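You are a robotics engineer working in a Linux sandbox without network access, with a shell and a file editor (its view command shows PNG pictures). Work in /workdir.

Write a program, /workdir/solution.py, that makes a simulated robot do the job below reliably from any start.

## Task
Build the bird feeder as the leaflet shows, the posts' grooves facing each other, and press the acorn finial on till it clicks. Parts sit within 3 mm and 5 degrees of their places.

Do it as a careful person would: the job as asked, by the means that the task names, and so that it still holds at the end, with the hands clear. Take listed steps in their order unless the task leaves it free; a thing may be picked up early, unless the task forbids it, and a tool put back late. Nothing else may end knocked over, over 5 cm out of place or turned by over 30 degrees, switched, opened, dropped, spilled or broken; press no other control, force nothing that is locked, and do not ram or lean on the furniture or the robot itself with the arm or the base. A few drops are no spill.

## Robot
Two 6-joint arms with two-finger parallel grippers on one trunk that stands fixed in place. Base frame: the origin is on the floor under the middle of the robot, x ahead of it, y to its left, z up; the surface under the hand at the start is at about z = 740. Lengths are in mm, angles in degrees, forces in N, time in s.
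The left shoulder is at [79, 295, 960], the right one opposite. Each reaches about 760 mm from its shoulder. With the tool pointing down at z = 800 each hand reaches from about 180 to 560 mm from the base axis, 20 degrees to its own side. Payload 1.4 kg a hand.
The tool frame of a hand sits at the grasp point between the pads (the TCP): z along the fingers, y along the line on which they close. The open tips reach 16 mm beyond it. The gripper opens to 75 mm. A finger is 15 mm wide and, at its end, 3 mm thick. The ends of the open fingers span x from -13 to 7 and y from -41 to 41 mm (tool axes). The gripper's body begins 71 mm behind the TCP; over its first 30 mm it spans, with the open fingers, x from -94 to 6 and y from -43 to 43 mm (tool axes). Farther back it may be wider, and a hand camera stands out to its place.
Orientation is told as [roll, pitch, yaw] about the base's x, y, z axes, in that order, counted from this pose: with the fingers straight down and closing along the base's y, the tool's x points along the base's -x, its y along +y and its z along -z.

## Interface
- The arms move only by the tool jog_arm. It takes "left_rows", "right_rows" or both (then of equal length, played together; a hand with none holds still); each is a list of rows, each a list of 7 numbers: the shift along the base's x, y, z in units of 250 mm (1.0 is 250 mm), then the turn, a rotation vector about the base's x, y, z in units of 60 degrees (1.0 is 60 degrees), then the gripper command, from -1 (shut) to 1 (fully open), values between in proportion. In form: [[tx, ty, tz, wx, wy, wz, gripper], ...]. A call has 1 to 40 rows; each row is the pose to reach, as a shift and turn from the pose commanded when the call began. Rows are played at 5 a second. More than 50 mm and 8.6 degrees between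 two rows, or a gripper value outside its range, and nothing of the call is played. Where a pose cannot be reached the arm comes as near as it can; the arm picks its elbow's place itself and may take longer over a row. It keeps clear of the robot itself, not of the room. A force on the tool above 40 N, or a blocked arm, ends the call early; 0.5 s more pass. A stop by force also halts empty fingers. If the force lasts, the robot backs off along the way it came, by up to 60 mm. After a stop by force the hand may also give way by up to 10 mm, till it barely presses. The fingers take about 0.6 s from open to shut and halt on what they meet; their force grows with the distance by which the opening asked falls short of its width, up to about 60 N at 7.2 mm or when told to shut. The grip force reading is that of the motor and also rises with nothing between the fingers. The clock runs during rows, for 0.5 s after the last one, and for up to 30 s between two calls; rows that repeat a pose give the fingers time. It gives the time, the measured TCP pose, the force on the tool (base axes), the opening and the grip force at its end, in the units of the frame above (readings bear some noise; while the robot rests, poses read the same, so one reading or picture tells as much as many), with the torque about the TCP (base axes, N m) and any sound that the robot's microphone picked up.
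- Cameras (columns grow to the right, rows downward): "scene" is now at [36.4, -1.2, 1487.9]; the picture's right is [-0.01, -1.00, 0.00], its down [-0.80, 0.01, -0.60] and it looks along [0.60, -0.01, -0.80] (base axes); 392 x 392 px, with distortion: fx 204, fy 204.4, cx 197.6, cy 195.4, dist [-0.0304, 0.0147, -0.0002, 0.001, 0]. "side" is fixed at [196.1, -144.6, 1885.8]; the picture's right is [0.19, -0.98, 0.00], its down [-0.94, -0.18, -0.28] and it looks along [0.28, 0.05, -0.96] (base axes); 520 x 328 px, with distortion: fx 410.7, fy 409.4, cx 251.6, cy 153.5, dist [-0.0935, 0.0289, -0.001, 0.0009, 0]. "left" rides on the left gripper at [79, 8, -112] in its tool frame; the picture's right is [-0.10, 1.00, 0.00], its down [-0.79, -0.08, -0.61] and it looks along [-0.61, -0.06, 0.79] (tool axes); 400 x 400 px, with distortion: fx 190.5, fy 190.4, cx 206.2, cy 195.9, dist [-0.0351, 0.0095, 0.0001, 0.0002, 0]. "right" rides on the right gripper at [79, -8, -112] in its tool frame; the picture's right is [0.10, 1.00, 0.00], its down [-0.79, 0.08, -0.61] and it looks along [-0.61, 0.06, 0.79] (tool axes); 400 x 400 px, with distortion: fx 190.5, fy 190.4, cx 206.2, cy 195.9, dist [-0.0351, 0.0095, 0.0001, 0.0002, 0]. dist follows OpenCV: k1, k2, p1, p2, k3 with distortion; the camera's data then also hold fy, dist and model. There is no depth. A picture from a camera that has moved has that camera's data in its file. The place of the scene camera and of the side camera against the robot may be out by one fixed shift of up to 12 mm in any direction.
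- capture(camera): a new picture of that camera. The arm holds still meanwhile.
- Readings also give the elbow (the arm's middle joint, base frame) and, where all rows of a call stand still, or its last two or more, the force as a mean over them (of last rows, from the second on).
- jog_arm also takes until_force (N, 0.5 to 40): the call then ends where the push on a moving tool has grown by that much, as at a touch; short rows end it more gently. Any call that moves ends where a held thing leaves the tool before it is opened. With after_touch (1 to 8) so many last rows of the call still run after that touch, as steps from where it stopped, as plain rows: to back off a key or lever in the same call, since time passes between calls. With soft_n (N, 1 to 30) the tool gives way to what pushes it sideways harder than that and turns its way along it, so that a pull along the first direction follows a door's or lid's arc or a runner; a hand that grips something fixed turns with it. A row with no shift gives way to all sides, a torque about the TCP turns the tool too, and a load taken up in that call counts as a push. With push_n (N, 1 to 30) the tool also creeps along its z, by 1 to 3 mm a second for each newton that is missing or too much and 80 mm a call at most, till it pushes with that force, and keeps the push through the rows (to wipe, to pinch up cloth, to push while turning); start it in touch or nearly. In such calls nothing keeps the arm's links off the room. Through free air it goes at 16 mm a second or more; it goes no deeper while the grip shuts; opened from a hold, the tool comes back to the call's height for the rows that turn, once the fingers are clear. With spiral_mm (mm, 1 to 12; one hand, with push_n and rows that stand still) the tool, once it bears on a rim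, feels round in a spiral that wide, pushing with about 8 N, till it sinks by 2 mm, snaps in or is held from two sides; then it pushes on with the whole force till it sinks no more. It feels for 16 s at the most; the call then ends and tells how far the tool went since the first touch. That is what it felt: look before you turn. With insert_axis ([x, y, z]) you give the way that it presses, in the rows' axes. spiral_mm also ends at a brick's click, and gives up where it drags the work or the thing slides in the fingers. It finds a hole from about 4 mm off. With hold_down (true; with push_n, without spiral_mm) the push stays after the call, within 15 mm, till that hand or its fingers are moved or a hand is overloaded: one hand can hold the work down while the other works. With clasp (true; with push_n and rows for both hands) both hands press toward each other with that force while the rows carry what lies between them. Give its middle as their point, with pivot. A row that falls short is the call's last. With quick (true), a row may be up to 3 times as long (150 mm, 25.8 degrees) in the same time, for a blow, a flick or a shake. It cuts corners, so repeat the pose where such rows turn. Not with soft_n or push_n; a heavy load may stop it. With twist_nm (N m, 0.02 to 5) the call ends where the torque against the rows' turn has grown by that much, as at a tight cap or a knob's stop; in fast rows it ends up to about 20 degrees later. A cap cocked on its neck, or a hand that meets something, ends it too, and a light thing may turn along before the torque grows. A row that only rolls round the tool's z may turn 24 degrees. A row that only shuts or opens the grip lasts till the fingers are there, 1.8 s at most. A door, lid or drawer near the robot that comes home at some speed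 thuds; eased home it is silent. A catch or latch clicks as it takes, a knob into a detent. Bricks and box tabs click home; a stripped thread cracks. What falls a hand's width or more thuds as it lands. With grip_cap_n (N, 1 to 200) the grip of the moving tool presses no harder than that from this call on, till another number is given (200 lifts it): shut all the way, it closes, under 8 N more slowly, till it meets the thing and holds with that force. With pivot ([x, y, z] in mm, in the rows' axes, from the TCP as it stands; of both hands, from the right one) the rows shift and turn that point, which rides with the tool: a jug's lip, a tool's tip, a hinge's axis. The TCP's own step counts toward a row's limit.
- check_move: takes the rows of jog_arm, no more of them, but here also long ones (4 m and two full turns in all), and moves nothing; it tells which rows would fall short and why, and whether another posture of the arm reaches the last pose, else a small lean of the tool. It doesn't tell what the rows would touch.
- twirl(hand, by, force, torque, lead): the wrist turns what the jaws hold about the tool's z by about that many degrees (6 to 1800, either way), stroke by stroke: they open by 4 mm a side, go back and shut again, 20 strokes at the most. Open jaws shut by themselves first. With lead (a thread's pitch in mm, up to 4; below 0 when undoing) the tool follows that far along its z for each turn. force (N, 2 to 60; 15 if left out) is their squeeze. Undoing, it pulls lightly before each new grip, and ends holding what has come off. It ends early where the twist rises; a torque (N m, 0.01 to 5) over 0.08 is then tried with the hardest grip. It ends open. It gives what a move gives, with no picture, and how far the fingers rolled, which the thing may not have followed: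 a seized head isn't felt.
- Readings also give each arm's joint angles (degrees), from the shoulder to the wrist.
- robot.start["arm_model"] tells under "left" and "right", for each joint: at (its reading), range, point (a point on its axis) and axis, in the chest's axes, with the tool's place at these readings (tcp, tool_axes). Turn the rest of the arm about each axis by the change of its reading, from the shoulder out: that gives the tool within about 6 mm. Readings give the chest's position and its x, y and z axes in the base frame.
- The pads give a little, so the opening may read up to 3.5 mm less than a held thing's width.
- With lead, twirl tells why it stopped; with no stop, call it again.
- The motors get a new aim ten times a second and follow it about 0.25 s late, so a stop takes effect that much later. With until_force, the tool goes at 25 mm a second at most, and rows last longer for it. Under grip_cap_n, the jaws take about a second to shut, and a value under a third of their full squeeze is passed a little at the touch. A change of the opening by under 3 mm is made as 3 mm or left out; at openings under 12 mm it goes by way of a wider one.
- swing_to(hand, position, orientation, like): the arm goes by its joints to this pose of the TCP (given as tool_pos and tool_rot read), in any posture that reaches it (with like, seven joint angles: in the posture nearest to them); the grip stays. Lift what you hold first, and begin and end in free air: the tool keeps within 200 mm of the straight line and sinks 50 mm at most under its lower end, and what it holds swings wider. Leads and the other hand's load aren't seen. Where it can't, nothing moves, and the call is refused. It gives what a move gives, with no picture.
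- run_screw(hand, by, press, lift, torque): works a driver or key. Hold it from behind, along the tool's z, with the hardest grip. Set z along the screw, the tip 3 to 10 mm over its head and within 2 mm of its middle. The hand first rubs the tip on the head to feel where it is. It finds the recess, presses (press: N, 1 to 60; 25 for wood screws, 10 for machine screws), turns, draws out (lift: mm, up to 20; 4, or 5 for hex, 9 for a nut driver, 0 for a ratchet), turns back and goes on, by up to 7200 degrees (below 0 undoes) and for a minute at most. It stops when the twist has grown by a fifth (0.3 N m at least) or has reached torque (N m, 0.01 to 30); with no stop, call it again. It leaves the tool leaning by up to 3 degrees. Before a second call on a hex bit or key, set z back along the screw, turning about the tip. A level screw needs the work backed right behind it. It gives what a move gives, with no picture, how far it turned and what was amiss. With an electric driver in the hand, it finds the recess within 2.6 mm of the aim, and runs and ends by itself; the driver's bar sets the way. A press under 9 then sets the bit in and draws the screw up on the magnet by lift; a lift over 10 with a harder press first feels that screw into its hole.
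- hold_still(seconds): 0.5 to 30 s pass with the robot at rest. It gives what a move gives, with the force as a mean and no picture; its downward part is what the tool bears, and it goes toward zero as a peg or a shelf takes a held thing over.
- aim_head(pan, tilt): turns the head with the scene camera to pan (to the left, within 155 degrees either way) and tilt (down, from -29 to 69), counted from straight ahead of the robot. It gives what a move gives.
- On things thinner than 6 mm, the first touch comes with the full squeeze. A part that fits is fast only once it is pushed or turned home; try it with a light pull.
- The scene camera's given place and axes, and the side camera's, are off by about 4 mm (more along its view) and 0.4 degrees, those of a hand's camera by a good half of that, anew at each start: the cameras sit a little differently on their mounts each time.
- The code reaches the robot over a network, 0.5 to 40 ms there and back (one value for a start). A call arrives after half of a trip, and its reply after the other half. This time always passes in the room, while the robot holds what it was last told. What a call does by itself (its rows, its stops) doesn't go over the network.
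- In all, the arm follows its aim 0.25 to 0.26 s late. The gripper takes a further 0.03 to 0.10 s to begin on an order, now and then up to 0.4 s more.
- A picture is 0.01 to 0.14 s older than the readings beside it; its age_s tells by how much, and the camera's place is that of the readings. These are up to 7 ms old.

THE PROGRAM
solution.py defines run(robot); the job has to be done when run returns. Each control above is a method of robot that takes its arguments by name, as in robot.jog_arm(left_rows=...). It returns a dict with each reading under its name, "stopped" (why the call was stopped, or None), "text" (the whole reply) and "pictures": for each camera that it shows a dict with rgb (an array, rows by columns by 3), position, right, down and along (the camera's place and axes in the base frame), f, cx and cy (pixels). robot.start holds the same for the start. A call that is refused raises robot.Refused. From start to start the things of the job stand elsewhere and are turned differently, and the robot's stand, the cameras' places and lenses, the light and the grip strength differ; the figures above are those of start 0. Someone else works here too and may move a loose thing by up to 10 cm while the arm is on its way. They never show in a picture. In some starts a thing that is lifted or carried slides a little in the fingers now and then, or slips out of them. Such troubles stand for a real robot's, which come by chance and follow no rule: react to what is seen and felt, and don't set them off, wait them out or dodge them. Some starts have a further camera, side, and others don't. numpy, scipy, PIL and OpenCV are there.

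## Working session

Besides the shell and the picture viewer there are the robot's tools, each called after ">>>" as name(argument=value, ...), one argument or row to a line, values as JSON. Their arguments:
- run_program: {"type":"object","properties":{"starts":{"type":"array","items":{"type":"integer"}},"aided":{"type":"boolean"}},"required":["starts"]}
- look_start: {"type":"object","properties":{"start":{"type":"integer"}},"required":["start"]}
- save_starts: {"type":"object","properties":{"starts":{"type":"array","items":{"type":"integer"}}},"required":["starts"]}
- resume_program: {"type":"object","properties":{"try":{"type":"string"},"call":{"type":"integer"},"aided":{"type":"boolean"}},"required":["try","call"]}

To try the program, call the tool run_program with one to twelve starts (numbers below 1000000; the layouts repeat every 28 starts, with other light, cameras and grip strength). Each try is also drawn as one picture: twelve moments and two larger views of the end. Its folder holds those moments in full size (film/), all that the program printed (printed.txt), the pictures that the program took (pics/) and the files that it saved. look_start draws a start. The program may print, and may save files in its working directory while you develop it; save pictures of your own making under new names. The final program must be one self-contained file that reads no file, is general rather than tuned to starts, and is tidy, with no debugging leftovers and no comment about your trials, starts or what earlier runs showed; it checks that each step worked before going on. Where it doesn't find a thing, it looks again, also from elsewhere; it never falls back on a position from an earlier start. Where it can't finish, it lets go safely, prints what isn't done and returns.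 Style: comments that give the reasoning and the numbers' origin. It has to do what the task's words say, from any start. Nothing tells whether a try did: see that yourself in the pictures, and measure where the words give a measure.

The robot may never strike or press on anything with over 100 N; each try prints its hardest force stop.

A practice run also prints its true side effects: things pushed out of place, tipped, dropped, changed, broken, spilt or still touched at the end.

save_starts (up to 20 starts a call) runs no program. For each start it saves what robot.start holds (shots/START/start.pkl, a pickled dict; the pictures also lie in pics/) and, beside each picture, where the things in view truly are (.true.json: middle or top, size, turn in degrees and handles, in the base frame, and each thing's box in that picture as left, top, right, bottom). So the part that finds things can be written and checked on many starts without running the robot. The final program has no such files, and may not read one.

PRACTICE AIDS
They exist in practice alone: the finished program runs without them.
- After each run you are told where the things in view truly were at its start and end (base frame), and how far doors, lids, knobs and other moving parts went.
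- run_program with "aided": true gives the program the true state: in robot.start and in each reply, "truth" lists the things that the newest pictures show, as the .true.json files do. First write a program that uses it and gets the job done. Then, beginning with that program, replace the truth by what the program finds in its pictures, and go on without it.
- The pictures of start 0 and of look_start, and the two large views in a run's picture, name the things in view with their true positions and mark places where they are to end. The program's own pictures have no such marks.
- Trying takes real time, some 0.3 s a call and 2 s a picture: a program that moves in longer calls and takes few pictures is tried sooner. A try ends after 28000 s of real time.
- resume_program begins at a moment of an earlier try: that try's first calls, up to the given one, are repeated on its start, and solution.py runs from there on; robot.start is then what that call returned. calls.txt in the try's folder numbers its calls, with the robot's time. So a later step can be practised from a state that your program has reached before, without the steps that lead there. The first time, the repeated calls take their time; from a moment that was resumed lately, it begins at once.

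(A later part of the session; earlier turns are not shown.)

```bash
cd /workdir; cat src/80_fitting*; cat src/90_job*
```

```text
# ---------------------------------------------------------------------------
# Leading a held part into its seat.
#
# The joints stick and slip, so a part lands 1 to 3 mm from its aim, and the
# seats leave it 0.5 to 1.5 mm. But the wrist is soft (some 0.15 N per mm),
# so it is safe to aim a few mm through a wall and let that guide the part;
# and the readings tell to 0.5 mm whether it has sunk in. The forces stay
# under 1 N sideways, as about 2 N would slide the base.
# ---------------------------------------------------------------------------

SUNK = 3.0   # mm under the mouth: more than a part that stands on the rim can seem to be


class Fitting:
    def __init__(self, arm, seat):
        self.arm, self.part, self.seat = arm, arm.load, seat

    def tool(self, height, aside=(0, 0), lean=(0, 0), corner=(0, 0), yaw=0.0):
        """The hand's pose with a corner of the part's foot so high over the mouth, leaning about that corner."""
        leaning = nudge(np.array([0, 0, 0, -lean[1], lean[0], yaw]), (*corner, 0))
        return self.seat.pose @ shift(*aside, self.seat.depth + height) @ leaning @ inverse(self.part.local)

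    def height(self, corner=(0, 0)):
        return carry(inverse(self.seat.pose) @ self.part.pose, (*corner, 0))[2] - self.seat.depth

    def stroke(self, legs, corner=(0, 0)):
        """Legs are (pose, force in the seat's axes, rows). Tells whether the corner ended in the seat."""
        axes = self.seat.pose[:3, :3]
        if not self.arm.stroke([(pose, axes @ force, rows) for pose, force, rows in legs],
                               carry(self.part.local, (*corner, 0))):
            raise Jammed(f"the {self.part.kind} met something")
        return self.height(corner) < -SUNK

    def ease(self, pose):
        """How well the arm can take this pose: the higher the better, under 0 not at all."""
        arm = self.arm
        read = arm.solve(pose)
        if read is None:
            return -1.0
        gap = arm.clearance(read, bare_hand(None), arm.scene.obstacles(arm), 25.0)
        return min(joint_room(read), gap - 4, 15.0)

    def choose(self, poses):
        """A corner whose poses the arm takes with ease; by chance, so that a retry differs."""
        ways = np.array(CORNERS)
        eases = np.array([min(map(self.ease, poses(way))) for way in ways])
        return ways[(eases * self.arm.scene.rng.uniform(0.6, 1, len(ways))).argmax()]

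    def touch(self, pose_at, corner):
        """Set a corner down from straight above, till the readings show it at the mouth."""
        self.arm.settle(pose_at(5), carry(self.part.local, (*corner, 0)), (2.0, 2.0, 4.0))
        for depth in (2.0, 3.0, 5.0):
            self.stroke([(pose_at(-depth), NO_FORCE, 3)], corner)
            if self.height(corner) < 0.3:
                break

    def peck(self, aside):
        """Straight down onto a pin, whose chamfer centres the part."""
        sunk = self.stroke([(self.tool(6, aside), NO_FORCE, 4), (self.tool(-7, aside), NO_FORCE, 5),
                            (self.tool(-7, aside), -0.5 * UP, 1)])
        # A part that lands on the pin's top skids aside by some mm. Drawn back across the pin, it drops on.
        for push in (0.5, 0.5, 1.2):
            foot = carry(inverse(self.seat.pose), self.part.pose[:3, 3])[:2]
            sunk = sunk or self.stroke([(self.tool(-7, aside - foot), -push * UP, 5)])
        return sunk

    def corner_first(self, aside, half, lean):
        """Dip one corner of a square plug well inside the hole, slide it into the hole's corner, and stand it up."""
        def pose(way, height, outward, angle=lean):
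            return self.tool(height, aside + way * outward, way * angle, way * half)

        way = self.choose(lambda way: [pose(way, 5, -3.5), pose(way, -3.5, 2.5)])
        self.touch(lambda height: pose(way, height, -3.5), way * half)
        push = np.array([*(0.45 * way), -0.5])
        self.stroke([(pose(way, -3, -3.5), -0.5 * UP, 1), (pose(way, -3.5, 2), push, 5),
                     (pose(way, -5, 1.5, 0), push, 6), (pose(way, -8, 1, 0), -0.7 * UP, 3)], way * half)
        return self.height(-way * half) < -SUNK

    def between_posts(self, aside):
        """Lead a panel into both grooves from the side.

        A post leans by up to 6 mm at the lightest touch, so it cannot guide a corner from above. But
        one that an edge holds aside falls upright as soon as that edge is swept past its groove.
        """
        def pose(way, height, outward, across=0.0, lean=12):
            return self.tool(height, aside + way * (outward, across), (way[0] * lean, 0), way * (PANEL_HALF, 0))

        way = self.choose(lambda way: [pose(way, 6, -6.5), pose(way, -11, 7.5, 0, 0)])
        corner = way * (PANEL_HALF, 0)
        # The panel is 4.3 mm longer at each end than the gap; this lean keeps its other end over the pin.
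        self.arm.settle(pose(way, 6, -6.5), carry(self.part.local, (*corner, 0)), (1.7, 2.5, 4.0))
        if not any(self.stroke([(pose(way, -depth, -6.5), NO_FORCE, 4)], corner) for depth in (5, 6, 8)):
            return False
        sweep = [(pose(way, -8, -2, across), NO_FORCE, rows) for across, rows in ((0, 3), (3.5, 3), (-3.5, 6), (0, 3))]
        # Pushing that post aside makes room for the other end.
        stand_up = [(pose(way, -9, 7.5, 0, 10), NO_FORCE, 4), (pose(way, -11, 7.5, 0, 0), NO_FORCE, 6)]
        if not self.stroke(sweep + stand_up, -corner):
            return False
        self.sweep(12, way * (1, 3.5))
        return True

    def sweep(self, depth, aside):
        """Wag a panel's foot across the grooves, so that both its edges drop into them."""
        along, across = aside
        self.stroke([(self.tool(-depth, (along, y)), NO_FORCE, rows)
                     for y, rows in ((0, 4), (across, 3), (-across, 6), (across / 2, 5), (0, 2))])

    def enter(self, aside):
        """One try at getting the part's foot into the seat, aimed so many mm aside."""
        if self.part.kind == "post":
            return self.corner_first(aside, 7, 7)
        if self.part.kind == "roof":
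            return self.corner_first(aside, 37, 2.5)
        return self.between_posts(aside) if self.part.kind in PANELS else self.peck(aside)

    def lower(self):
        """Down to the bottom of the seat with a light push, and a wiggle if it binds. Tells whether it got there."""
        home = self.tool(-self.seat.depth)
        if self.part.kind in PANELS:
            # On top of a post it would turn in the fingers under a long push; a short one only makes the hand swerve.
            probe = self.tool(-min(36, self.seat.depth))
            self.stroke([(probe, NO_FORCE, 5)])
            if np.linalg.norm(self.arm.miss(probe, self.part.local[:3, 3])[:3]) > 10:
                return False
        for attempt, way in enumerate(CORNERS):
            rows = int((self.height() + self.seat.depth) / 7) + 2
            self.stroke([(home, NO_FORCE, rows), (home, -1.5 * UP, 2)])
            short = self.height() + self.seat.depth
            # A panel that keeps stopping a little short has slid in the fingers; the look after letting go will tell.
            if short < (5 + attempt if self.part.kind in PANELS else 1.8):
                return True
            if self.part.kind in PANELS:
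                # An edge that has missed its groove wedges 9 mm or more over the floor.
                self.stroke([(self.tool(-20), NO_FORCE, 12)])
                self.sweep(14, np.multiply(way, (1, 5)))
            else:
                self.stroke([(self.tool(-self.seat.depth, way), -3 * UP, 3), (home, -3 * UP, 2)])
        return self.height() + self.seat.depth < 4

    def lift(self):
        """Straight back out of the seat, as far over its mouth as the arm reaches."""
        heights = [height for height in (HOVER, 16, 10) if self.arm.solve(self.tool(height), -1) is not None]
        self.arm.line(self.tool(max(heights, default=5)), 8)


# ---------------------------------------------------------------------------
# The job, in the leaflet's order.
# ---------------------------------------------------------------------------

TRIES = 12         # at one step
PATIENCE = 300.0   # seconds of search for a place for the base; trying every place could take hours
EASY = 1.5         # Planner.reach of a panel's seat, up to which the hand leans by less than 50 degrees


def misfit(part):
    """How far a part is from its seat, as a share of the 3 mm and 5 degrees that the task allows."""
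    middle = shift(*part.shape.centre)
    off = difference(part.local @ middle, part.seat.local @ middle)
    return max(np.linalg.norm(off[:3]) / 3, np.linalg.norm(off[3:]) / 5)


class Job(Worker):
    def __init__(self, robot):
        super().__init__(robot)
        base = self.scene.base
        self.prepared = None    # where the base stood when all was last found within reach
        # In each socket the post's two grooves face the neighbouring sockets.
        self.sockets = [Seat(base, shift(i * SOCKET, j * SOCKET, FLOOR - TENON) @ turn("z", 180 + 90 * k), TENON)
                        for k, (i, j) in enumerate(CORNERS)]

    def free(self, seats, part=None):
        """The seats that no other part stands in."""
        taken = [thing.pose[:3, 3] for thing in self.scene.things if thing.seat and thing is not part]
        return [seat for seat in seats if all(np.linalg.norm(seat.pose[:3, 3] - at) > 10 for at in taken)]

    def sides(self):
        posts = [min(self.scene.posts, key=lambda post: np.linalg.norm(post.pose[:3, 3] - socket.pose[:3, 3]))
                 for socket in self.sockets]
        return [Seat(self.scene.base, SIDES[k], POST_BODY, (posts[k], posts[(k + 1) % 4])) for k in range(4)]

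    def stops(self, part):
        """Places where the part can be put down to be taken anew."""
        if part.kind == "post":
            return [way for seat in self.free(self.sockets + self.scene.post_holes, part) for way in seat.turns(90)]
        if part.kind in PANELS:
            return [way for seat in self.free(self.sides(), part) for way in seat.turns(180)]
        return self.table_stops(part)

    def table_stops(self, part, *keep_free):
        """Open places on the table, also away from the base at these poses."""
        scene = self.scene
        others, body = scene.obstacles(without=[part]), Cluster([(part.shape, np.eye(4))])
        bases = Cluster([(scene.base.shape, pose) for pose in (scene.base.pose, *keep_free)])
        room = {}
        for spot in itertools.product(range(260, 701, 20), range(-500, 501, 20)):
            point = np.array([(*spot, TABLE + 10.0)])
            # The feeder grows tall, so the hand needs more room beside it than beside other things.
            room[spot] = min(scene.inland(point), others.distance(point, 130.0), bases.distance(point, 150.0) - 20)
        # Beyond the part's own size, room counts for more than nearness up to a hand's width.
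        least, ample = min(part.shape.radius + 12, 95), max(110, part.shape.radius + 10)
        spots = []
        for spot in sorted(room, key=lambda spot: math.hypot(spot[0] - 420, spot[1] / 2) - 2 * min(room[spot], ample)):
            if room[spot] > least and len(spots) < 8 and all(math.dist(spot, at) > 100 for at in spots):
                spots.append(spot)
        step = 30 if part.kind == "acorn" else 15 if part.kind == "roof" else 45 if SYMMETRY[part.kind] else 60
        ways = [LYING.get(part.kind, np.eye(4))] + [np.eye(4)] * int(part.kind == "acorn" and part.pose[2, 2] > 0.7)
        poses = [shift(*spot, TABLE) @ turn("z", yaw) @ way
                 for way in ways for spot in spots for yaw in range(0, 360, step)]
        return [Seat(None, pose, 0.0) for pose in poses if others.gap(body, pose, 12.0) >= 12]

    def journey(self, part, goals):
        return Planner(self.scene, part, self.shunned).journey(goals, self.stops(part))

    def next_part(self):
        """The part that is to go on next, and the ways in which it may sit."""
        scene, base = self.scene, self.scene.base
        if not scene.cone.fitted:
            return scene.cone, Seat(base, shift(z=FLOOR), 12.0).turns(20)
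        posts = [post for post in scene.posts if not post.fitted]
        if posts:
            # The far sockets first, while no other post is in the hand's way.
            sockets = sorted(self.free(self.sockets), key=lambda seat: -math.dist(seat.pose[:2, 3], (60, 200)))
            posts.sort(key=lambda post: math.dist(post.middle[:2], (60, 150)))
            choices = [(post, [socket]) for socket in sockets for post in posts]
            return next((choice for choice in choices if self.journey(*choice)[0] < math.inf), choices[0])
        panels = [panel for panel in scene.panels if not panel.fitted]
        if panels:
            sides = self.sides()
            free = self.free(sides)
            panels = [panel for panel in panels if panel.kind == panels[0].kind]
            if len(free) == 3:
                free = [side for k, side in enumerate(sides) if sides[k - 2] not in free]
            costs = {(panel, side): self.journey(panel, side.turns(180))[0] for panel in panels for side in free}
            # The hardest side first, while the others can still serve as stops. Its twin must suit the opposite one.
            side = max(free, key=lambda side: min(costs[panel, side] for panel in panels))
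            opposite = sides[sides.index(side) - 2]
            totals = {panel: costs[panel, side] + sum(min(costs.get((twin, opposite), 0), 50) for twin in panels
                                                      if twin is not panel) for panel in panels}
            return min(panels, key=totals.get), side.turns(180)
        if not scene.frame.fitted:
            return scene.frame, Seat(base, shift(z=FLOOR + POST_BODY), 11.0, scene.posts).turns(90)
        if not scene.roof.fitted:
            return scene.roof, Seat(scene.frame, shift(z=FRAME_THICK - ROOF_PLUG), ROOF_PLUG).turns(90)
        if not scene.cupola.fitted:
            return scene.cupola, Seat(scene.roof, shift(z=ROOF_BLOCK[1]), ROOF_PIN_TOP - ROOF_BLOCK[1]).turns(20)
        high = ROOF_BLOCK[1] + CUPOLA_HIGH
        return scene.acorn, Seat(scene.roof, shift(z=high), ROOF_PIN_TOP - high).turns(15)

    def persist(self, step, *arguments):
        """Do a step; where it fails, put right what is amiss and do it again."""
        scene, missing, failure = self.scene, [], None
        for _ in range(TRIES):
            try:
                missing += [thing for thing in scene.loose
                            if thing.missed > 1 and not thing.fitted and thing not in missing]
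                while missing:
                    self.recover(missing[-1])
                    missing.pop().missed = 0
                return step(*arguments)
            except Stranded:
                raise
            except Trouble as trouble:
                print("Trying again, as", trouble)
                failure = trouble
                if isinstance(trouble, Missing) and trouble.thing not in missing:
                    missing.append(trouble.thing)
        raise failure

    def bring(self, part, goals):
        """Carry a part to one of the goals, by way of stops if need be, and anew if it sits badly there."""
        arrivals = 0
        for _ in range(8):
            if part.seat in goals:
                arrivals += 1
                # Until it is pressed, the acorn rests on its catch, some 2 mm high.
                if not part.seat.depth or misfit(part) < (2 if part.kind == "acorn" else 1) or arrivals == 3:
                    return
            cost, legs = self.journey(part, goals)
            if cost < math.inf:
                _, arm, grip, seat = legs[0]
                if arm.load is not part:
                    self.pick(arm, part, grip)
                try:
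                    self.seat(arm, seat)
                except Jammed:
                    self.lay_down(part)
                    raise
            elif not (self.lay_down(part)
                      or self.slide_base(self.base_seats(), lambda: self.journey(part, goals)[0] < math.inf)):
                if self.scene.least_gap == TIGHT:
                    raise Stranded(f"no hand can bring the {part.kind} to its place")
                self.scene.least_gap = TIGHT
        raise Trouble(f"the {part.kind} gets no nearer to its place")

    def lay_down(self, part):
        """Put down a part that may lie askew in the fingers, unless it would topple. Tells whether it did."""
        for arm in self.scene.arms:
            if arm.load is part and part.kind not in ("post", *PANELS):
                self.put_down(arm)
                return arm.load is None
        return False

    def strain(self, pose):
        """How hard the hardest side would be to reach with a panel, were the base at this pose."""
        planner = Planner(self.scene, self.scene.panels[0])
        grips = [grip for grip in grips_for("wall", False) if not grip.cost]
        # The hand that is far from the rack gets a panel only by way of a stop.
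        arms = list(zip(self.nearest_arms(self.scene.panel_rack.middle), (0.0, 0.5)))
        return max(min((planner.reach(arm, grip, seat) or (6.0,))[0] + extra for arm, extra in arms for grip in grips)
                   for seat in (Seat(None, pose @ side, POST_BODY) for side in SIDES))

    def base_seats(self, without=()):
        """Places to which the base can be slid, the best first. They cost the effort, less the strain saved."""
        scene, base = self.scene, self.scene.base
        others = scene.obstacles(without=[base, *scene.riders(base), *without])
        body = Cluster([(base.shape, np.eye(4))])
        room, strain = others.gap(body, base.pose, 30.0) - 2, self.strain(base.pose)
        weight = 0.3 if all(panel.fitted for panel in scene.panels) else 4.0
        steps = list(itertools.product((40, 0, -25, -50, -80, -120, -160), (-120, -60, -30, 0, 30, 60, 120),
                                       range(-45, 46, 15)))
        # A push takes it only along its sides.
        steps += [(*(far * base.pose[:2, axis]), 0) for axis in (0, 1) for far in range(-150, 151, 30)]
        seats = []
        for x, y, yaw in steps:
            pose, effort = shift(x, y) @ base.pose @ turn("z", yaw), math.hypot(x, y, 2 * yaw) / 70
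            way = (blend(base.pose, pose, share) for share in np.linspace(0, 1, int(3.5 * effort) + 2)[1:-1])
            if (effort and scene.inland(carry(pose, base.shape.corners)) > 5 and others.gap(body, pose, 30.0) > room
                    and all(others.gap(body, step, 14.0) > min(room - 3, 12) for step in way)):
                seats.append(Seat(None, pose, 0.0, cost=weight * (self.strain(pose) - strain) + effort))
        return sorted(seats, key=lambda seat: seat.cost)

    def slide_base(self, seats, wanted=lambda: True):
        """Slide the base to the first of the seats at which wanted() would hold. Tells whether there is one."""
        base = self.scene.base
        planner, here = Planner(self.scene, base, self.shunned), base.local
        end = time.process_time() + PATIENCE
        for seat in itertools.takewhile(lambda _: time.process_time() < end, seats):
            _, arm, grip, _ = planner.carry(planner.origin, [seat])
            if arm and planner.room(arm, grip, Seat(None, blend(here, seat.pose, 0.5), 0.0)) < math.inf:
                base.local = seat.pose
                good, base.local = wanted(), here
                if good:
                    self.drag(arm, base, grip, seat)
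                    return True
        return False

    def ease_base(self):
        """Draw the base nearer, or turn it, if one of its sides is hard to reach."""
        scene, base = self.scene, self.scene.base
        if self.strain(base.pose) < EASY:
            return
        small = scene.acorn, scene.cupola
        seats, best = self.base_seats(), self.base_seats(small)[:1]
        if best and best[0].cost + 2.5 < min([0.0] + [seat.cost for seat in seats]):
            there = Cluster([(base.shape, best[0].pose)])
            for part in small:
                if there.distance(part.middle[None], 70.0) < 70:
                    self.set_aside(part, best[0].pose)
            seats = self.base_seats()
        self.slide_base([seat for seat in seats if seat.cost < -0.5])

    def set_aside(self, part, *keep_free):
        """Lay a part in an open place, if a hand can. Tells whether it did."""
        stops = self.table_stops(part, *keep_free)
        if self.journey(part, stops)[0] == math.inf:
            return False
        self.bring(part, stops)
        return True

    def fetch(self, part):
        """Take a part from behind the base now, if the feeder would later bar the way to it."""
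        def ease(*to_come):
            planner = Planner(self.scene, part, to_come=[(SHAPES[kind], self.scene.base.pose) for kind in to_come])
            return planner.carry(planner.origin, [planner.origin])[0]

        def movable():
            planner = Planner(self.scene, part)
            return ease() < 8 and planner.carry(planner.origin, self.table_stops(part))[0] < math.inf

        if ease("feeder") > 6 and not self.set_aside(part):
            self.slide_base(self.base_seats()[:80], lambda: ease("feeder") < 6 or movable())
            if ease("feeder") > 6:
                self.set_aside(part)

    def prepare(self):
        """Bring all that is still needed within reach, before the feeder grows."""
        scene = self.scene
        if not all(panel.fitted for panel in scene.panels):
            self.ease_base()
        if self.prepared is None and not self.examine(scene.acorn, attitudes("acorn")):
            raise Missing(scene.acorn)
        self.prepared = scene.base.middle
        for part in (scene.acorn, scene.cupola, scene.frame):
            if not part.fitted:
                self.fetch(part)
        self.prepared = scene.base.middle

    def snap_on(self, part, goals):
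        """Set a part on its pin and press it. Once it has clicked, pulling at it would lift the roof."""
        if not self.scene.clicked:
            self.bring(part, goals)
        if not self.scene.clicked:
            self.press(part)

    def fit_next(self):
        part, goals = self.next_part()
        self.scene.clicked = False
        self.persist(self.snap_on if part.kind == "acorn" else self.bring, part, goals)
        part.fitted, self.scene.least_gap = True, ROOMY

    def build(self):
        scene = self.scene
        if not scene.base.found:
            self.persist(self.survey)
        while not scene.acorn.fitted:
            if scene.cone.fitted and (self.prepared is None or math.dist(self.prepared, scene.base.middle) > 25):
                self.persist(self.prepare)
            self.fit_next()

    def undone(self):
        scene = self.scene
        parts = [scene.cone, *scene.posts, *scene.panels, scene.frame, scene.roof, scene.cupola, scene.acorn]
        return [part.kind for part in parts if not part.fitted]

    def put_down(self, arm):
        """Leave what the hand holds in any safe place: where it came from, or on the table."""
        part = arm.load
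        # After a slide the fingers may stand out under the part, so that it has to drop a few mm.
        on_table = [[Seat(None, shift(z=up) @ seat.pose, 0.0) for seat in self.table_stops(part)] for up in (0, 6, 12)]
        for seats in (self.stops(part), part.haunts, *on_table):
            with contextlib.suppress(Trouble):
                seat = arm.load and Planner(self.scene, part).carry(None, seats)[3]
                if seat:
                    self.seat(arm, seat)

    def withdraw(self):
        for arm in self.scene.arms:
            if arm.load:
                self.put_down(arm)
            with contextlib.suppress(Trouble):
                self.park(arm)


def run(robot):
    job = Job(robot)
    try:
        job.build()
        print("The feeder is built, and the acorn has clicked.")
    except (Trouble, robot.Refused, np.linalg.LinAlgError, cv2.error) as trouble:
        print(f"Giving up, as {trouble}. Not done:", ", ".join(job.undone()))
    finally:
        job.withdraw()
```

```bash
cd /workdir; cat src/60_scene*; cat dbg.py prog_perch.py prog.py build.sh
```

```text
# ---------------------------------------------------------------------------
# The scene: all things, and how pictures find and follow them.
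# ---------------------------------------------------------------------------

ON_TABLE = np.array([1.0, 1.0, 0.0, 0.0, 0.0, 1.0])
# How far from flat a part may rest that fell onto something: the base's rim lifts one side by 8 mm.
PROPPED = np.array([0.0, 0.0, 5.0, 8.0, 8.0, 0.0])
# Symmetry about z in degrees (0: round).
SYMMETRY = {"base": 90, "frame": 90, "roof": 90, "post": 360, "wall": 180, "pane": 180,
            "cone": 0, "cupola": 0, "acorn": 0, "post rack": 180, "panel rack": 360}
# How far a part can shift and lean in a hole or slot, about its foot.
PLAY = {"post": (0.3, 0.3, 0.1, 0.5, 0.5, 0.8), "wall": (0.8, 0.4, 0.1, 1.5, 0.2, 0.5),
        "pane": (0.8, 0.4, 0.1, 1.5, 0.2, 0.5), "cone": (0.4, 0.4, 0.2, 0.3, 0.3, 0.0),
        "frame": (0.5, 0.5, 0.2, 0.2, 0.2, 0.5), "roof": (0.6, 0.6, 0.3, 0.3, 0.3, 0.8),
        "cupola": (0.4, 0.4, 0.3, 0.6, 0.6, 0.0), "acorn": (0.3, 0.3, 0.5, 1.0, 1.0, 0.0)}
# The middle of the part of a hand's picture that the fingers leave free, in the tool's axes.
SIGHT_LINE = np.array([-0.26, 0.0, 0.966])
LYING_ACORN = shift(z=11.5) @ turn("y", -88) @ shift(z=-18)
LYING = {"acorn": LYING_ACORN, "post": shift(z=12) @ turn("y", -90) @ shift(z=-TENON - POST_BODY / 2)}


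def attitudes(kind, support=None):
    """The ways in which a thing may rest on the table, or on a support."""
    if support and kind in ("cone", "cupola"):
        # Tipped about its edge by something as high as the base's peg.
        tipped = shift(-26) @ turn("y", -22) @ shift(26)
        return [np.eye(4)] + [turn("z", yaw) @ tipped for yaw in range(0, 360, 45)]
    if kind == "leaflet":
        return [turn("z", yaw) for yaw in range(-40, 41, 10)]
    if kind == "acorn":
        return [turn("z", yaw) @ LYING_ACORN for yaw in range(0, 360, 20)] + [np.eye(4)]
    if kind == "post":
        return [turn("z", yaw) @ LYING[kind] for yaw in range(0, 360, 10)]
    return [turn("z", -yaw) for yaw in range(0, SYMMETRY[kind] or 1, 10)]


class View:
    """A picture with the camera that took it. It is good until that camera moves."""

    def __init__(self, picture, camera):
        self.picture, self.camera = picture, camera
        self.seen = {}


class Scene:
    def __init__(self, robot):
        self.robot, self.filter, self.rng = robot, Filter(), np.random.default_rng(0)
        self.left, self.right = self.arms = Arm(self, "left", 1), Arm(self, "right", -1)
        self.head = Node(self.filter, None, np.eye(4), np.zeros(6))
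        self.head_reported, self.balances = None, {}
        kinds = ["leaflet", "base", "panel rack", "post rack", "roof", "frame", "cupola", "cone", "acorn"]
        self.loose = [Thing(self.filter, kind) for kind in kinds]
        (self.leaflet, self.base, self.panel_rack, self.post_rack,
         self.roof, self.frame, self.cupola, self.cone, self.acorn) = self.loose
        self.posts = [Thing(self.filter, "post") for _ in RACK_SLOTS]
        self.panels = [Thing(self.filter, kind) for kind in PANELS]
        self.post_holes = [Seat(self.post_rack, shift(x, 0, 10), TENON) for x in RACK_SLOTS]
        slots = [Seat(self.panel_rack, shift(x, 0, 8) @ turn("z", 90), 20.0) for x in RACK_SLOTS]
        for part, seat in zip(self.posts + self.panels, self.post_holes + slots):
            part.seat = seat
            part.put(seat.parent, seat.local, PLAY[part.kind])
        self.things = self.loose + self.posts + self.panels
        self.table_top, self.clicked, self.least_gap = None, False, ROOMY

    def take(self, reply):
        self.clicked |= any(sound in str(reply.get("heard")) for sound in ("snap", "click"))
        for arm in self.arms:
            arm.note(read_pose(reply, arm.name))
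            arm.gap = reply[arm.name + "_finger_gap"]

    def note_table(self, view):
        """Outline the table's top, from its blue in a picture by the head."""
        blue = cv2.erode((view.picture.match("table") > 0.5).astype(np.uint8), np.ones((3, 3), np.uint8))
        patches = cv2.findContours(blue, cv2.RETR_EXTERNAL, cv2.CHAIN_APPROX_SIMPLE)[0]
        largest = max(map(cv2.contourArea, patches), default=0)
        if largest < 0.02 * blue.size:
            raise Trouble("the table is not to be seen")
        pixels = np.vstack([patch for patch in patches if cv2.contourArea(patch) > 0.15 * largest])
        eye, rays = view.camera.pose[:3, 3], view.picture.rays(pixels) @ view.camera.pose[:3, :3].T
        self.table_top = cv2.convexHull((eye + rays * (TABLE - eye[2]) / rays[:, 2:])[:, :2].astype(np.float32))

    def inland(self, points):
        """How far these points all are from the table's edge; under 0 if one is beyond it."""
        return min(cv2.pointPolygonTest(self.table_top, (float(x), float(y)), True) for x, y, *_ in points)

    def riders(self, thing):
        return [other for other in self.things if other.rides_on(thing)]

    def buried(self, thing, pose):
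        """Whether a thing at this pose would have its middle inside a base, frame or rack."""
        middle = carry(pose, thing.shape.centre)[None]
        return any(other.shape.heights(carry(inverse(other.pose), middle)).max(2).min() < 0
                   for other in self.loose if other.found and other.kind in TOPS and other is not thing)

    def obstacles(self, arm=None, without=(), extra=()):
        """All that this arm has to keep clear of; without an arm, all but the arms."""
        members, balls = self.arms[arm is self.left].body() if arm else ([], [])
        members += [(thing.shape, thing.pose) for thing in self.things
                    if thing.found and thing not in without and not (arm and thing is arm.load)]
        return Cluster([*members, *extra], balls)

    def blockers(self, camera, without, absent=None):
        """What may hide something from a camera: shapes, each with a swell in mm, and balls."""
        bodies = [(thing.shape, thing.pose, 0.3) for thing in self.things if thing.found and thing not in without]
        balls = []
        for arm in self.arms:
            members, links = arm.body()
            if arm is absent:
                continue
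            if camera is arm.camera:
                bodies += [(shape, pose, 1.5) for shape, pose in members if shape is not HAND_CAMERA]
            else:
                bodies += [(shape, pose, 3.0) for shape, pose in members]
                balls += list(links)
        return bodies, balls

    def look(self, arm=None):
        """A new picture from a hand, or from the head."""
        name = arm.name if arm else "scene"
        picture = Picture(self.robot.capture(camera=name)["pictures"][name], self.balances.get(name))
        self.balances[name] = picture.balance
        if arm:
            return View(picture, arm.camera)
        if self.head_reported is None or np.abs(difference(picture.reported, self.head_reported)).max() > 0.5:
            # The task's figures: a fixed shift of up to 12 mm, and about 4 mm and 0.4 degrees on top.
            self.head.put(None, picture.reported, [8.0, 8.0, 9.0, 0.5, 0.5, 0.5])
        self.head_reported = picture.reported
        return View(picture, self.head)

    def sight(self, view, thing, slack=None, frame=None, riders=()):
        """Fit a thing's edges. Slack widens the doubt along a frame's axes."""
        pivot = shift(*thing.middle)
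        slopes = thing.slopes_against(view.camera, pivot)
        spread = self.filter.spread(slopes)
        if slack is not None:
            root = np.linalg.solve(twists(pivot), twists(pivot if frame is None else frame)) * slack
            spread = spread + root @ root.T
        group = [thing, *riders]
        members = [(member.shape, member.pose) for member in group]
        sighting = Sighting(view.picture, view.camera.pose, members, *self.blockers(view.camera, group),
                            pivot[:3, 3], spread, self.rng)
        sighting.slopes = slopes
        return sighting

    def believe(self, view, thing, sighting):
        self.filter.learn(sighting.slopes, sighting.information, sighting.evidence)
        view.seen[thing], thing.missed = sighting, 0
        if thing.kind == "post" and not thing.fitted and view.camera is not self.head:
            self.note_grooves(view, thing)

    def size_in(self, view, thing):
        """Radius in px of a thing that is at least partly in the picture, else 0."""
        local = carry(inverse(view.camera.pose) @ thing.pose, thing.shape.corners)
        share = (view.picture.contains(view.picture.project(local)) & (local[:, 2] > 20)).mean()
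        return math.sqrt(share) * thing.shape.radius * view.picture.focal[0] / np.linalg.norm(local.mean(0))

    def study(self, view, but=()):
        """Learn from the things that are where they should be, the large ones first, as they fix the camera."""
        sizes = {thing: self.size_in(view, thing) for thing in self.things
                 if thing.found and thing not in (self.leaflet, *but, *view.seen)}
        for thing in sorted(sizes, key=lambda thing: -sizes[thing] / (1 + 2 * (thing.parent is not None))):
            if sizes[thing] > 9:
                sighting = self.sight(view, thing)
                if sighting.good:
                    self.believe(view, thing, sighting)
                elif sighting.expected > 150 and sighting.edge_share < 0.35 and sighting.colour_share < 0.5:
                    thing.missed += 1
        if self.panel_rack in view.seen and all(panel.parent is self.panel_rack for panel in self.panels):
            self.note_tints(view)

    def taken(self, view, without):
        """The pixels that belong to other things and to the arms."""
        taken, to_camera = np.zeros(view.picture.size[::-1], np.float32), inverse(view.camera.pose)
        bodies, balls = self.blockers(view.camera, without)
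        hulls = [carry(pose, hull) for shape, pose, _ in bodies if shape.colour != "glass" for hull in shape.hulls]
        hulls += [ball[:3] + np.vstack([square(ball[3], -ball[3]), square(ball[3], ball[3])]) for ball in balls]
        for hull in hulls:
            local = carry(to_camera, hull)
            if local[:, 2].min() > 20:
                cv2.fillConvexPoly(taken, cv2.convexHull(view.picture.project(local).round().astype(np.int32)), 1)
        return taken

    def find(self, view, thing, ways=None, centre=None, reach=None, support=None):
        """Search a picture for a thing on the table or on a support, everywhere or within reach of a centre."""
        riders = self.riders(thing)
        level, ground = (TABLE + TOPS[support.kind], support.shape.colour) if support else (TABLE, "table")
        members = [(member.shape, inverse(thing.pose) @ member.pose) for member in (thing, *riders)]
        pitch = 70 if view.camera is self.head else 45
        if centre is None:
            places = itertools.product(range(170, 1050, pitch), range(-700, 701, pitch), [level])
        else:
            steps = pitch * np.arange(-(reach // pitch) - 1, reach // pitch + 2)
            places = [(centre[0] + x, centre[1] + y, level) for x in steps for y in steps
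                      if math.hypot(x, y) < reach + pitch * 0.6]
        places = [place for place in places if self.inland([place]) > -pitch]
        taken = self.taken(view, (thing, *riders, support))
        search = Search(view.picture, view.camera.pose, members, pitch, ground, taken)
        ranked = [(score, pose) for score, pose in search.ranked(places, ways or attitudes(thing.kind, support))
                  if self.inland([pose[:3, 3]]) > 0 and not self.buried(thing, pose)
                  and (support is None or support.is_under(carry(pose, thing.shape.centre)))]
        slack = ON_TABLE * (6, 6, 0, 0, 0, 8) * (2 if view.camera is self.head else 1) + PROPPED * bool(support)
        tried, best = [], (0.3, None, None)
        for score, pose in ranked:
            if score < max(0.2, 0.7 * ranked[0][0]) or len(tried) == 6:
                break
            if any(np.linalg.norm(difference(pose, other) / (15, 15, 15, 25, 25, 25)) < 1 for other in tried):
                continue
            tried.append(pose)
            was = thing.parent, thing.local
            thing.parent, thing.local = None, pose
            sighting = self.sight(view, thing, slack, riders=riders)
            thing.parent, thing.local = was
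            merit = score * (0.3 + sighting.edge_share) * (0.3 + sighting.colour_share)
            if merit > best[0] and sighting.edge_share > 0.45:
                best = merit, pose, sighting
        _, pose, sighting = best
        if sighting is None:
            return False
        thing.put(None, pose, slack + (0, 0, 0.1, 0.05, 0.05, 0), shift(*carry(pose, thing.shape.centre)))
        self.believe(view, thing, sighting)
        if support:
            thing.hang_on(support)
        if view.camera is self.head:
            thing.loosen(ON_TABLE * (2, 2, 0, 0, 0, 60 / thing.shape.radius), shift(*thing.middle))
        for member in (thing, *riders):
            member.found, view.seen[member] = True, sighting
        return True

    def sample(self, view, thing, image, points):
        """An image's values at points of a thing; nan where they are hidden."""
        points, eye = carry(thing.pose, points), view.camera.pose
        bodies, balls = self.blockers(view.camera, [thing])
        local = carry(inverse(eye), points)
        pixels = view.picture.project(local)
        shown = (unhidden(eye[:3, 3], points, bodies + [(thing.shape, thing.pose, -0.35)], balls)
                 & view.picture.contains(pixels) & (local[:, 2] > 20))
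        return np.where(shown, Picture.read(image, pixels[None])[0], np.nan)

    def note_grooves(self, view, post):
        """Add to the evidence for a groove in the post's +x, +y, -x and -y faces.

        A groove is darker than its flanks by 0.5 or more in log light, wood grain by 0.2 at most.
        """
        top = TENON + POST_BODY
        shade = np.log(view.picture.light.mean(2) + 0.004)
        to_camera = inverse(view.camera.pose) @ post.pose
        for k, middle in itertools.product(range(4), (np.linspace((12, 0, 30), (12, 0, top - 5), 10),
                                                      np.linspace((8.5, 0, top), (11, 0, top), 3))):
            lines = [carry(turn("z", 90 * k), middle + (0, y, 0)) for y in (-7.3, -1, 1, 7.3)]
            left, near, far, right = (self.sample(view, post, shade, line) for line in lines)
            dark = np.minimum(left, right) - np.minimum(near, far)
            one, other = (view.picture.project(carry(to_camera, line)) for line in lines[::3])
            along = one[-1] - one[0]
            width = np.abs((other - one) @ (along[1], -along[0])) / np.linalg.norm(along) * 5.2 / 14.6
            post.grooves[k] += np.nansum((np.clip(dark, 0, 0.7) - 0.35) * np.clip(width - 1.2, 0, 2))
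        pairs = post.grooves + np.roll(post.grooves, -1)
        k = int(pairs.argmax())
        if k:
            post.rename_axes(turn("z", 90 * k))
            post.grooves = np.roll(post.grooves, -k)

    def note_tints(self, view):
        """Tell the walls from the panes, which take 0.15 or more of log red out of what lies behind them."""
        for panel in self.panels:
            eye = carry(inverse(panel.pose), view.camera.pose[:3, 3])
            if abs(eye[1]) > 0.15 * np.linalg.norm(eye):
                points = [(x, math.copysign(2, eye[1]), z) for x in (-28, 0, 28) for z in (45, 65, 85)]
                red = self.sample(view, panel, view.picture.chroma[..., 0], points)
                panel.tints += list(red[np.isfinite(red)])
        self.panels.sort(key=lambda panel: -np.median(panel.tints or 0.04))
        for panel, kind in zip(self.panels, PANELS):
            panel.kind = kind

    def confirm(self, view, thing, slack, frame=None, scales=(1.0,)):
        """Is the thing, with what stands on it, within slack of its place? None if the picture does not tell."""
        riders = self.riders(thing)
        best, loose, doubtful = self.sight(view, thing, riders=riders), None, False
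        for scale in scales:
            if best.length > 40 and best.edged(0.85):
                break
            wide = self.sight(view, thing, scale * slack, frame, riders=riders)
            doubtful |= wide.good
            # A wider search always finds somewhat more, so it has to do clearly better.
            better = wide.score > 1.12 * best.score + 6 and wide.edged(best.edge_share - 0.05)
            # A panel's few straight edges are easily matched by others behind it: the farther off, the more must show.
            least = 0.55 + (thing.kind in PANELS) * min(wide.surprise, 15) / 75
            if wide.good and wide.edged(least) and (better or not best.edged(0.55)):
                best, loose = wide, scale * slack
        # Deep shade may spoil the colours, but so many edges do not lie right by chance.
        if not (best.good or best.length > 40 and best.edged(0.75)):
            # Right edges alone tell neither way, nor do right colours where the riders' shade dims the edges.
            doubtful |= best.edge_share > 0.8 or bool(riders) and best.colour_share > 0.85
            return None if doubtful or best.expected < 70 else False
        if loose is not None:
            thing.loosen(loose, frame)
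        if loose is not None or not riders:
            self.believe(view, thing, best)
        return True

    def vantage(self, arm, point, distance, probes, unlike=(), hidden=(), margin=35.0):
        """Readings at which a hand's camera sees the probe points, from a direction unlike those given."""
        choices = []
        for azimuth, tilt, far in itertools.product(range(-180, 180, 20), range(-15, 80, 15), (1.0, 1.25, 1.6, 2.1)):
            pose = turn("z", azimuth) @ turn("y", -tilt) @ TOOL_DOWN
            pose[:3, 3] = point - pose[:3, :3] @ (arm.mount[:3, 3] + far * distance * SIGHT_LINE)
            read = arm.solve(pose, 6)
            if read is not None:
                way = pose[:3, :3] @ SIGHT_LINE
                cost = (np.abs(read - arm.read).max() / 150 + 1.5 * (far - 1) + abs(tilt - 30) / 100
                        + sum(3 * (way @ other) ** 2 for other in unlike))
                choices.append((cost, len(choices), read, pose))
        moving, obstacles = arm.laden(), self.obstacles(arm)
        bodies, balls = self.blockers(arm.camera, hidden, arm)
        best = math.inf, None
        for cost, _, read, pose in sorted(choices):
            if cost > best[0]:
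                break
            cost += 4 * (1 - unhidden(carry(pose, arm.mount[:3, 3]), probes, bodies, balls).mean())
            if cost < best[0] and arm.clearance(read, moving, obstacles, margin) >= margin:
                best = cost, read
        return best[1]


# ===== practice harness (never in the final program) =====
import pickle, time, sys, traceback
np.set_printoptions(precision=1, suppress=True, linewidth=200)
LOG = []
class Tap:
    def __init__(s, robot):
        s.robot, s.start, s.Refused, s.calls, s.t, s.npic, s.last = robot, robot.start, robot.Refused, 0, 0.0, 0, robot.start
    def __getattr__(s, name):
        if name.startswith('__') or name == 'robot': raise AttributeError(name)
        def call(**k):
            r = getattr(s.robot, name)(**k); s.calls += 1; s.npic += name == 'capture'
            if 't' in r: s.t = r['t']; s.last = r
            LOG.append((name, k, r))
            notes = [x for x in r['text'].split('\n') if any(w in x.lower() for w in ('sound', 'click', 'thud', 'reach', 'slid', 'left the', 'heard', 'spiral'))]
            if r.get('stopped') or notes: say('   !!', r.get('stopped'), notes)
            return r
        return call
    def __getstate__(s): return {}
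TAP = None
OUT = open('log.txt', 'w')
def say(*a): print('%4d %6.1f' % (TAP.calls, TAP.t), *a, file=OUT, flush=True)
def safe(f, *a, **k):
    try: f(*a, **k)
    except Exception as e: say('HOOK Error', repr(e))
def wrap(cls, name, before=None, after=None):
    f = getattr(cls, name)
    def g(*a, **k):
        if before: safe(before, *a, **k)
        r = f(*a, **k)
        if after: safe(after, r, *a, **k)
        return r
    setattr(cls, name, g)
CTX = {}
def rel():
    if 'seat' not in CTX: return ''
    arm, part, grip, seat = CTX['seat']
    d = difference(inverse(seat.pose) @ part.pose, np.eye(4))
    return 'rel %s %s F %s gap %.1f' % (d[:3], d[3:], np.array(TAP.last[arm.name + '_ft_force']), arm.gap)
wrap(Arm, 'line', after=lambda r, arm, pose, *a, **k: say('  line', arm.name[0], 'miss', arm.miss(pose, (0, 0, 0))[:3], rel(), '' if r else 'STOPPED'))
wrap(Arm, 'travel', after=lambda r, arm, goal: say(' travel', arm.name[0], arm.pose[:3, 3], 'q', arm.read, 'err', goal - arm.read))
wrap(Arm, 'set_opening', after=lambda r, arm, o, **k: say('  grip', o, 'gap', arm.gap, rel()))
SHOTS = []; MOVES = []
def _shot(view, sc):
    pts = []
    for t in sc.things:
        if t.found and sc.size_in(view, t) > 9:
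            o = Outline(view.picture, view.camera.pose, [(t.shape, t.pose)], *sc.blockers(view.camera, [t]), spacing=4)
            if o.length: pts.append((o.pixels.astype(np.float32), t in view.seen))
    return pts
def _study(r, sc, view, *a, **k):
    say('  pic %d' % view.n, ' '.join('%s:%d/%.2f/%.0f' % (t.kind[:5], s.length, s.edge_share, s.surprise) for t, s in view.seen.items() if s.length > 150 or t.parent is not None and isinstance(t.parent, Node) and not isinstance(t.parent, Thing)), rel())
    SHOTS[view.n][2] = _shot(view, sc)
    for arm in sc.arms:
        if view.camera is arm.camera: MOVES.append(dict(n=view.n, side=arm.side, motors=arm.chain.motors, read=arm.read, camera=arm.camera.pose, slop=arm.tool.local, mount=arm.camera.local, load=arm.load and arm.load.kind, seen={t.kind: s.length for t, s in view.seen.items()}, doubt=arm.camera.doubt(sc.base, arm.pose), base=sc.base.pose))
wrap(Scene, 'study', after=_study)
def _look(view, sc, arm=None):
    view.n = len(SHOTS); SHOTS.append([TAP.calls, list(LOG[-1][2]['pictures'].items())[0], []])
wrap(Scene, 'look', after=_look)
LAST = []
wrap(Scene, 'sight', after=lambda r, *a, **k: LAST.append(r))
def _confirm(r, sc, view, thing, *a, **k):
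    s = view.seen.get(thing) or LAST[-1]; LAST.clear()
    d = ''
    if 'seat' in CTX and thing is CTX['seat'][1]: d = 'doubt %s' % thing.doubt(CTX['seat'][3].parent, shift(*thing.pose[:3, 3])).round(1).tolist()
    say('  confirm', thing.kind, r, '%d/%.2f/%.2f/%.0f' % (s.length, s.edge_share, s.colour_share, s.surprise) if s else '', rel() if d else '', d)
    SHOTS[view.n][2] = _shot(view, sc)
wrap(Scene, 'confirm', after=_confirm)
wrap(Node, 'loosen', before=lambda n, sp, fr=None: sys._getframe(2).f_code.co_name == 'confirm' and say('  SHIFTED', n.kind))
wrap(Scene, 'find', after=lambda r, sc, view, t, *a, **k: (say('  find', t.kind, r, t.middle, '%.0f' % heading(t.pose)), SHOTS[view.n].__setitem__(2, _shot(view, sc))))
wrap(Worker, 'pick', before=lambda w, arm, part, grip, *a, **k: say('PICK', part.kind, arm.name, 'tilt %.0f' % angle_between(grip.pose[:3, 2], -UP), part.middle))
wrap(Worker, 'seat', before=lambda w, arm, seat: (CTX.__setitem__('seat', (arm, arm.load, arm.grip, seat)), say('SEAT', arm.load.kind, seat.pose[:3, 3])), after=lambda *a, **k: (say('SEATED', rel()), CTX.clear()))
wrap(Fitting, 'stroke', after=lambda r, f, legs, corner=(0, 0): say('  stroke', r, 'corner', carry(inverse(f.seat.pose) @ f.part.pose, (*corner, 0)) - (*corner, f.seat.depth), rel()))
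wrap(Fitting, 'enter', after=lambda r, f, aside: say(' ENTER', f.part.kind, r, aside))
wrap(Fitting, 'lower', after=lambda r, f: say(' LOWER', f.part.kind, r))
wrap(Worker, 'second_look', before=lambda *a: say(' SECOND LOOK'))
wrap(Worker, 'relocate', before=lambda w, t: say('RELOCATE', t.kind))
_print = print
def print(*a, **k):
    if a and isinstance(a[0], str) and a[0] == 'Trying again, as':
        say('TROUBLE', a[1]); CTX.clear(); pickle.dump((TAP.calls, JOB[0]), open('tr_%d.pkl' % TAP.calls, 'wb')); a = (TAP.calls, a[1])
    _print(*a, **k)
JOB = []
wrap(Job, 'persist', before=lambda w, *a: JOB.__setitem__(slice(None), [w]))
wrap(Worker, 'drag', before=lambda w, arm, t, g, s: say('DRAG', arm.name, 'push' * (g.push is not None), t.pose[:3, 3], '%.0f' % heading(t.pose), '->', s.pose[:3, 3], '%.0f' % heading(s.pose)), after=lambda r, w, arm, t, g, s: say('DRAGGED', t.pose[:3, 3], '%.0f' % heading(t.pose)))
wrap(Worker, 'press', before=lambda w, p: say('PRESS'), after=lambda r, w, p: say('PRESSED', w.scene.clicked))
wrap(Fitting, 'sweep', before=lambda *a: say('  sweep'))
wrap(Worker, 'survey', after=lambda r, w: say('TINTS', [(p.kind, len(p.tints), round(float(np.median(p.tints or 9)), 2), p.middle[:2].round()) for p in w.scene.panels]))
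wrap(Fitting, 'touch', before=lambda *a: say('  touch'))
wrap(Job, 'fit_next', after=lambda r, w: checkpoint(w, '%02d' % sum(t.fitted for t in w.scene.things)))
wrap(Worker, 'survey', after=lambda r, w: checkpoint(w, '00'))
import types
_m = types.ModuleType('solmod'); sys.modules['solmod'] = _m
for _k, _v in list(globals().items()):
    if isinstance(_v, type) and _v.__module__ == __name__: _v.__module__ = 'solmod'; setattr(_m, _k, _v)
def checkpoint(obj, name):
    pickle.dump((TAP.calls, obj), open('ck_%s.pkl' % name, 'wb')); say('CHECKPOINT', name)
    open('ck_%s.key' % name, 'w').write(_key(TAP.last))
def _key(r): return str([list(np.round(r[k], 0)) for k in ('left_tool_pos', 'right_tool_pos', 'left_tool_rot', 'right_tool_rot')])
def job_for(robot):
    import glob
    if robot.start['t'] < 1: return Job(robot)
    def far(f): return np.abs(np.array(eval(open(f).read(), {'np': np})) - np.array(eval(_key(robot.start), {'np': np}))).sum()
    f = min(sorted(glob.glob('/workdir/runs/*/ck_*.key'))[::-1], key=far); print('resumed', f, far(f))
    w = restore(f[:-3] + 'pkl'); w.scene.take(robot.start); return w
def restore(path):
    calls, w = pickle.load(open(path, 'rb')); TAP.calls = calls
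    w.robot = w.scene.robot = TAP
    for a in w.scene.arms: a.robot = TAP
    w.scene.__dict__.setdefault('least_gap', ROOMY); w.scene.__dict__.setdefault('balances', {})
    if not hasattr(w.scene, 'table_top'):
        P = Picture(pickle.load(open(path.rsplit('/', 1)[0] + '/shots.pkl', 'rb'))[0][1][1])
        w.scene.note_table(View(P, types.SimpleNamespace(pose=P.reported)))
    return w
wrap(Worker, 'recover', before=lambda w, t: say('RECOVER', t.kind, t.missed))
wrap(Worker, 'sits_in', after=lambda r, w, t, s: say('RECOVER sits', t.kind, r, s.pose[:3, 3]))
wrap(Worker, 'verify', after=lambda r, w, arm, t: t.seat and t.seat.depth and say('  misfit %.2f' % misfit(t), 'RECOVER' * int(misfit(t) > 0.8)))
Grip.push = None
real_run = run
def run(robot):
    global TAP
    TAP = Tap(robot); t0 = time.time(); c0 = time.process_time()
    try: practice(TAP)
    except Exception: traceback.print_exc(file=OUT); print(traceback.format_exc()[-400:])
    finally:
        print('calls', TAP.calls, 'pics', TAP.npic, 'sim %.0f real %.0f cpu %.0f' % (TAP.t, time.time() - t0, time.process_time() - c0)); OUT.flush()
        pickle.dump(MOVES, open('moves.pkl', 'wb'))
        pickle.dump(SHOTS, open('shots.pkl', 'wb'))
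        pickle.dump([(n, k, {a: b for a, b in r.items() if a != 'pictures'}) for n, k, r in LOG], open('calls.pkl', 'wb'))
_misfit = misfit; FAKED = []
def misfit(part):
    if part.kind == 'acorn' and sys._getframe(1).f_code.co_name == 'bring' and not FAKED:
        FAKED.append(1); say('RECOVER faked perch'); return 3.0
    return _misfit(part)
def practice(robot):
    job = job_for(robot)
    globals()['Job'], real = (lambda robot: job), Job
    try: real_run(robot)
    finally: globals()['Job'] = real
def practice(robot):
    job = job_for(robot)
    globals()['Job'], real = (lambda robot: job), Job
    try: real_run(robot)
    finally: globals()['Job'] = real
#!/bin/bash
# build.sh [extra.py ...] : joins src/*.py (and practice extras) into solution.py ; lib.py is the importable copy
cd /workdir; cat src/*.py > lib.py; cat lib.py "$@" > solution.py
```

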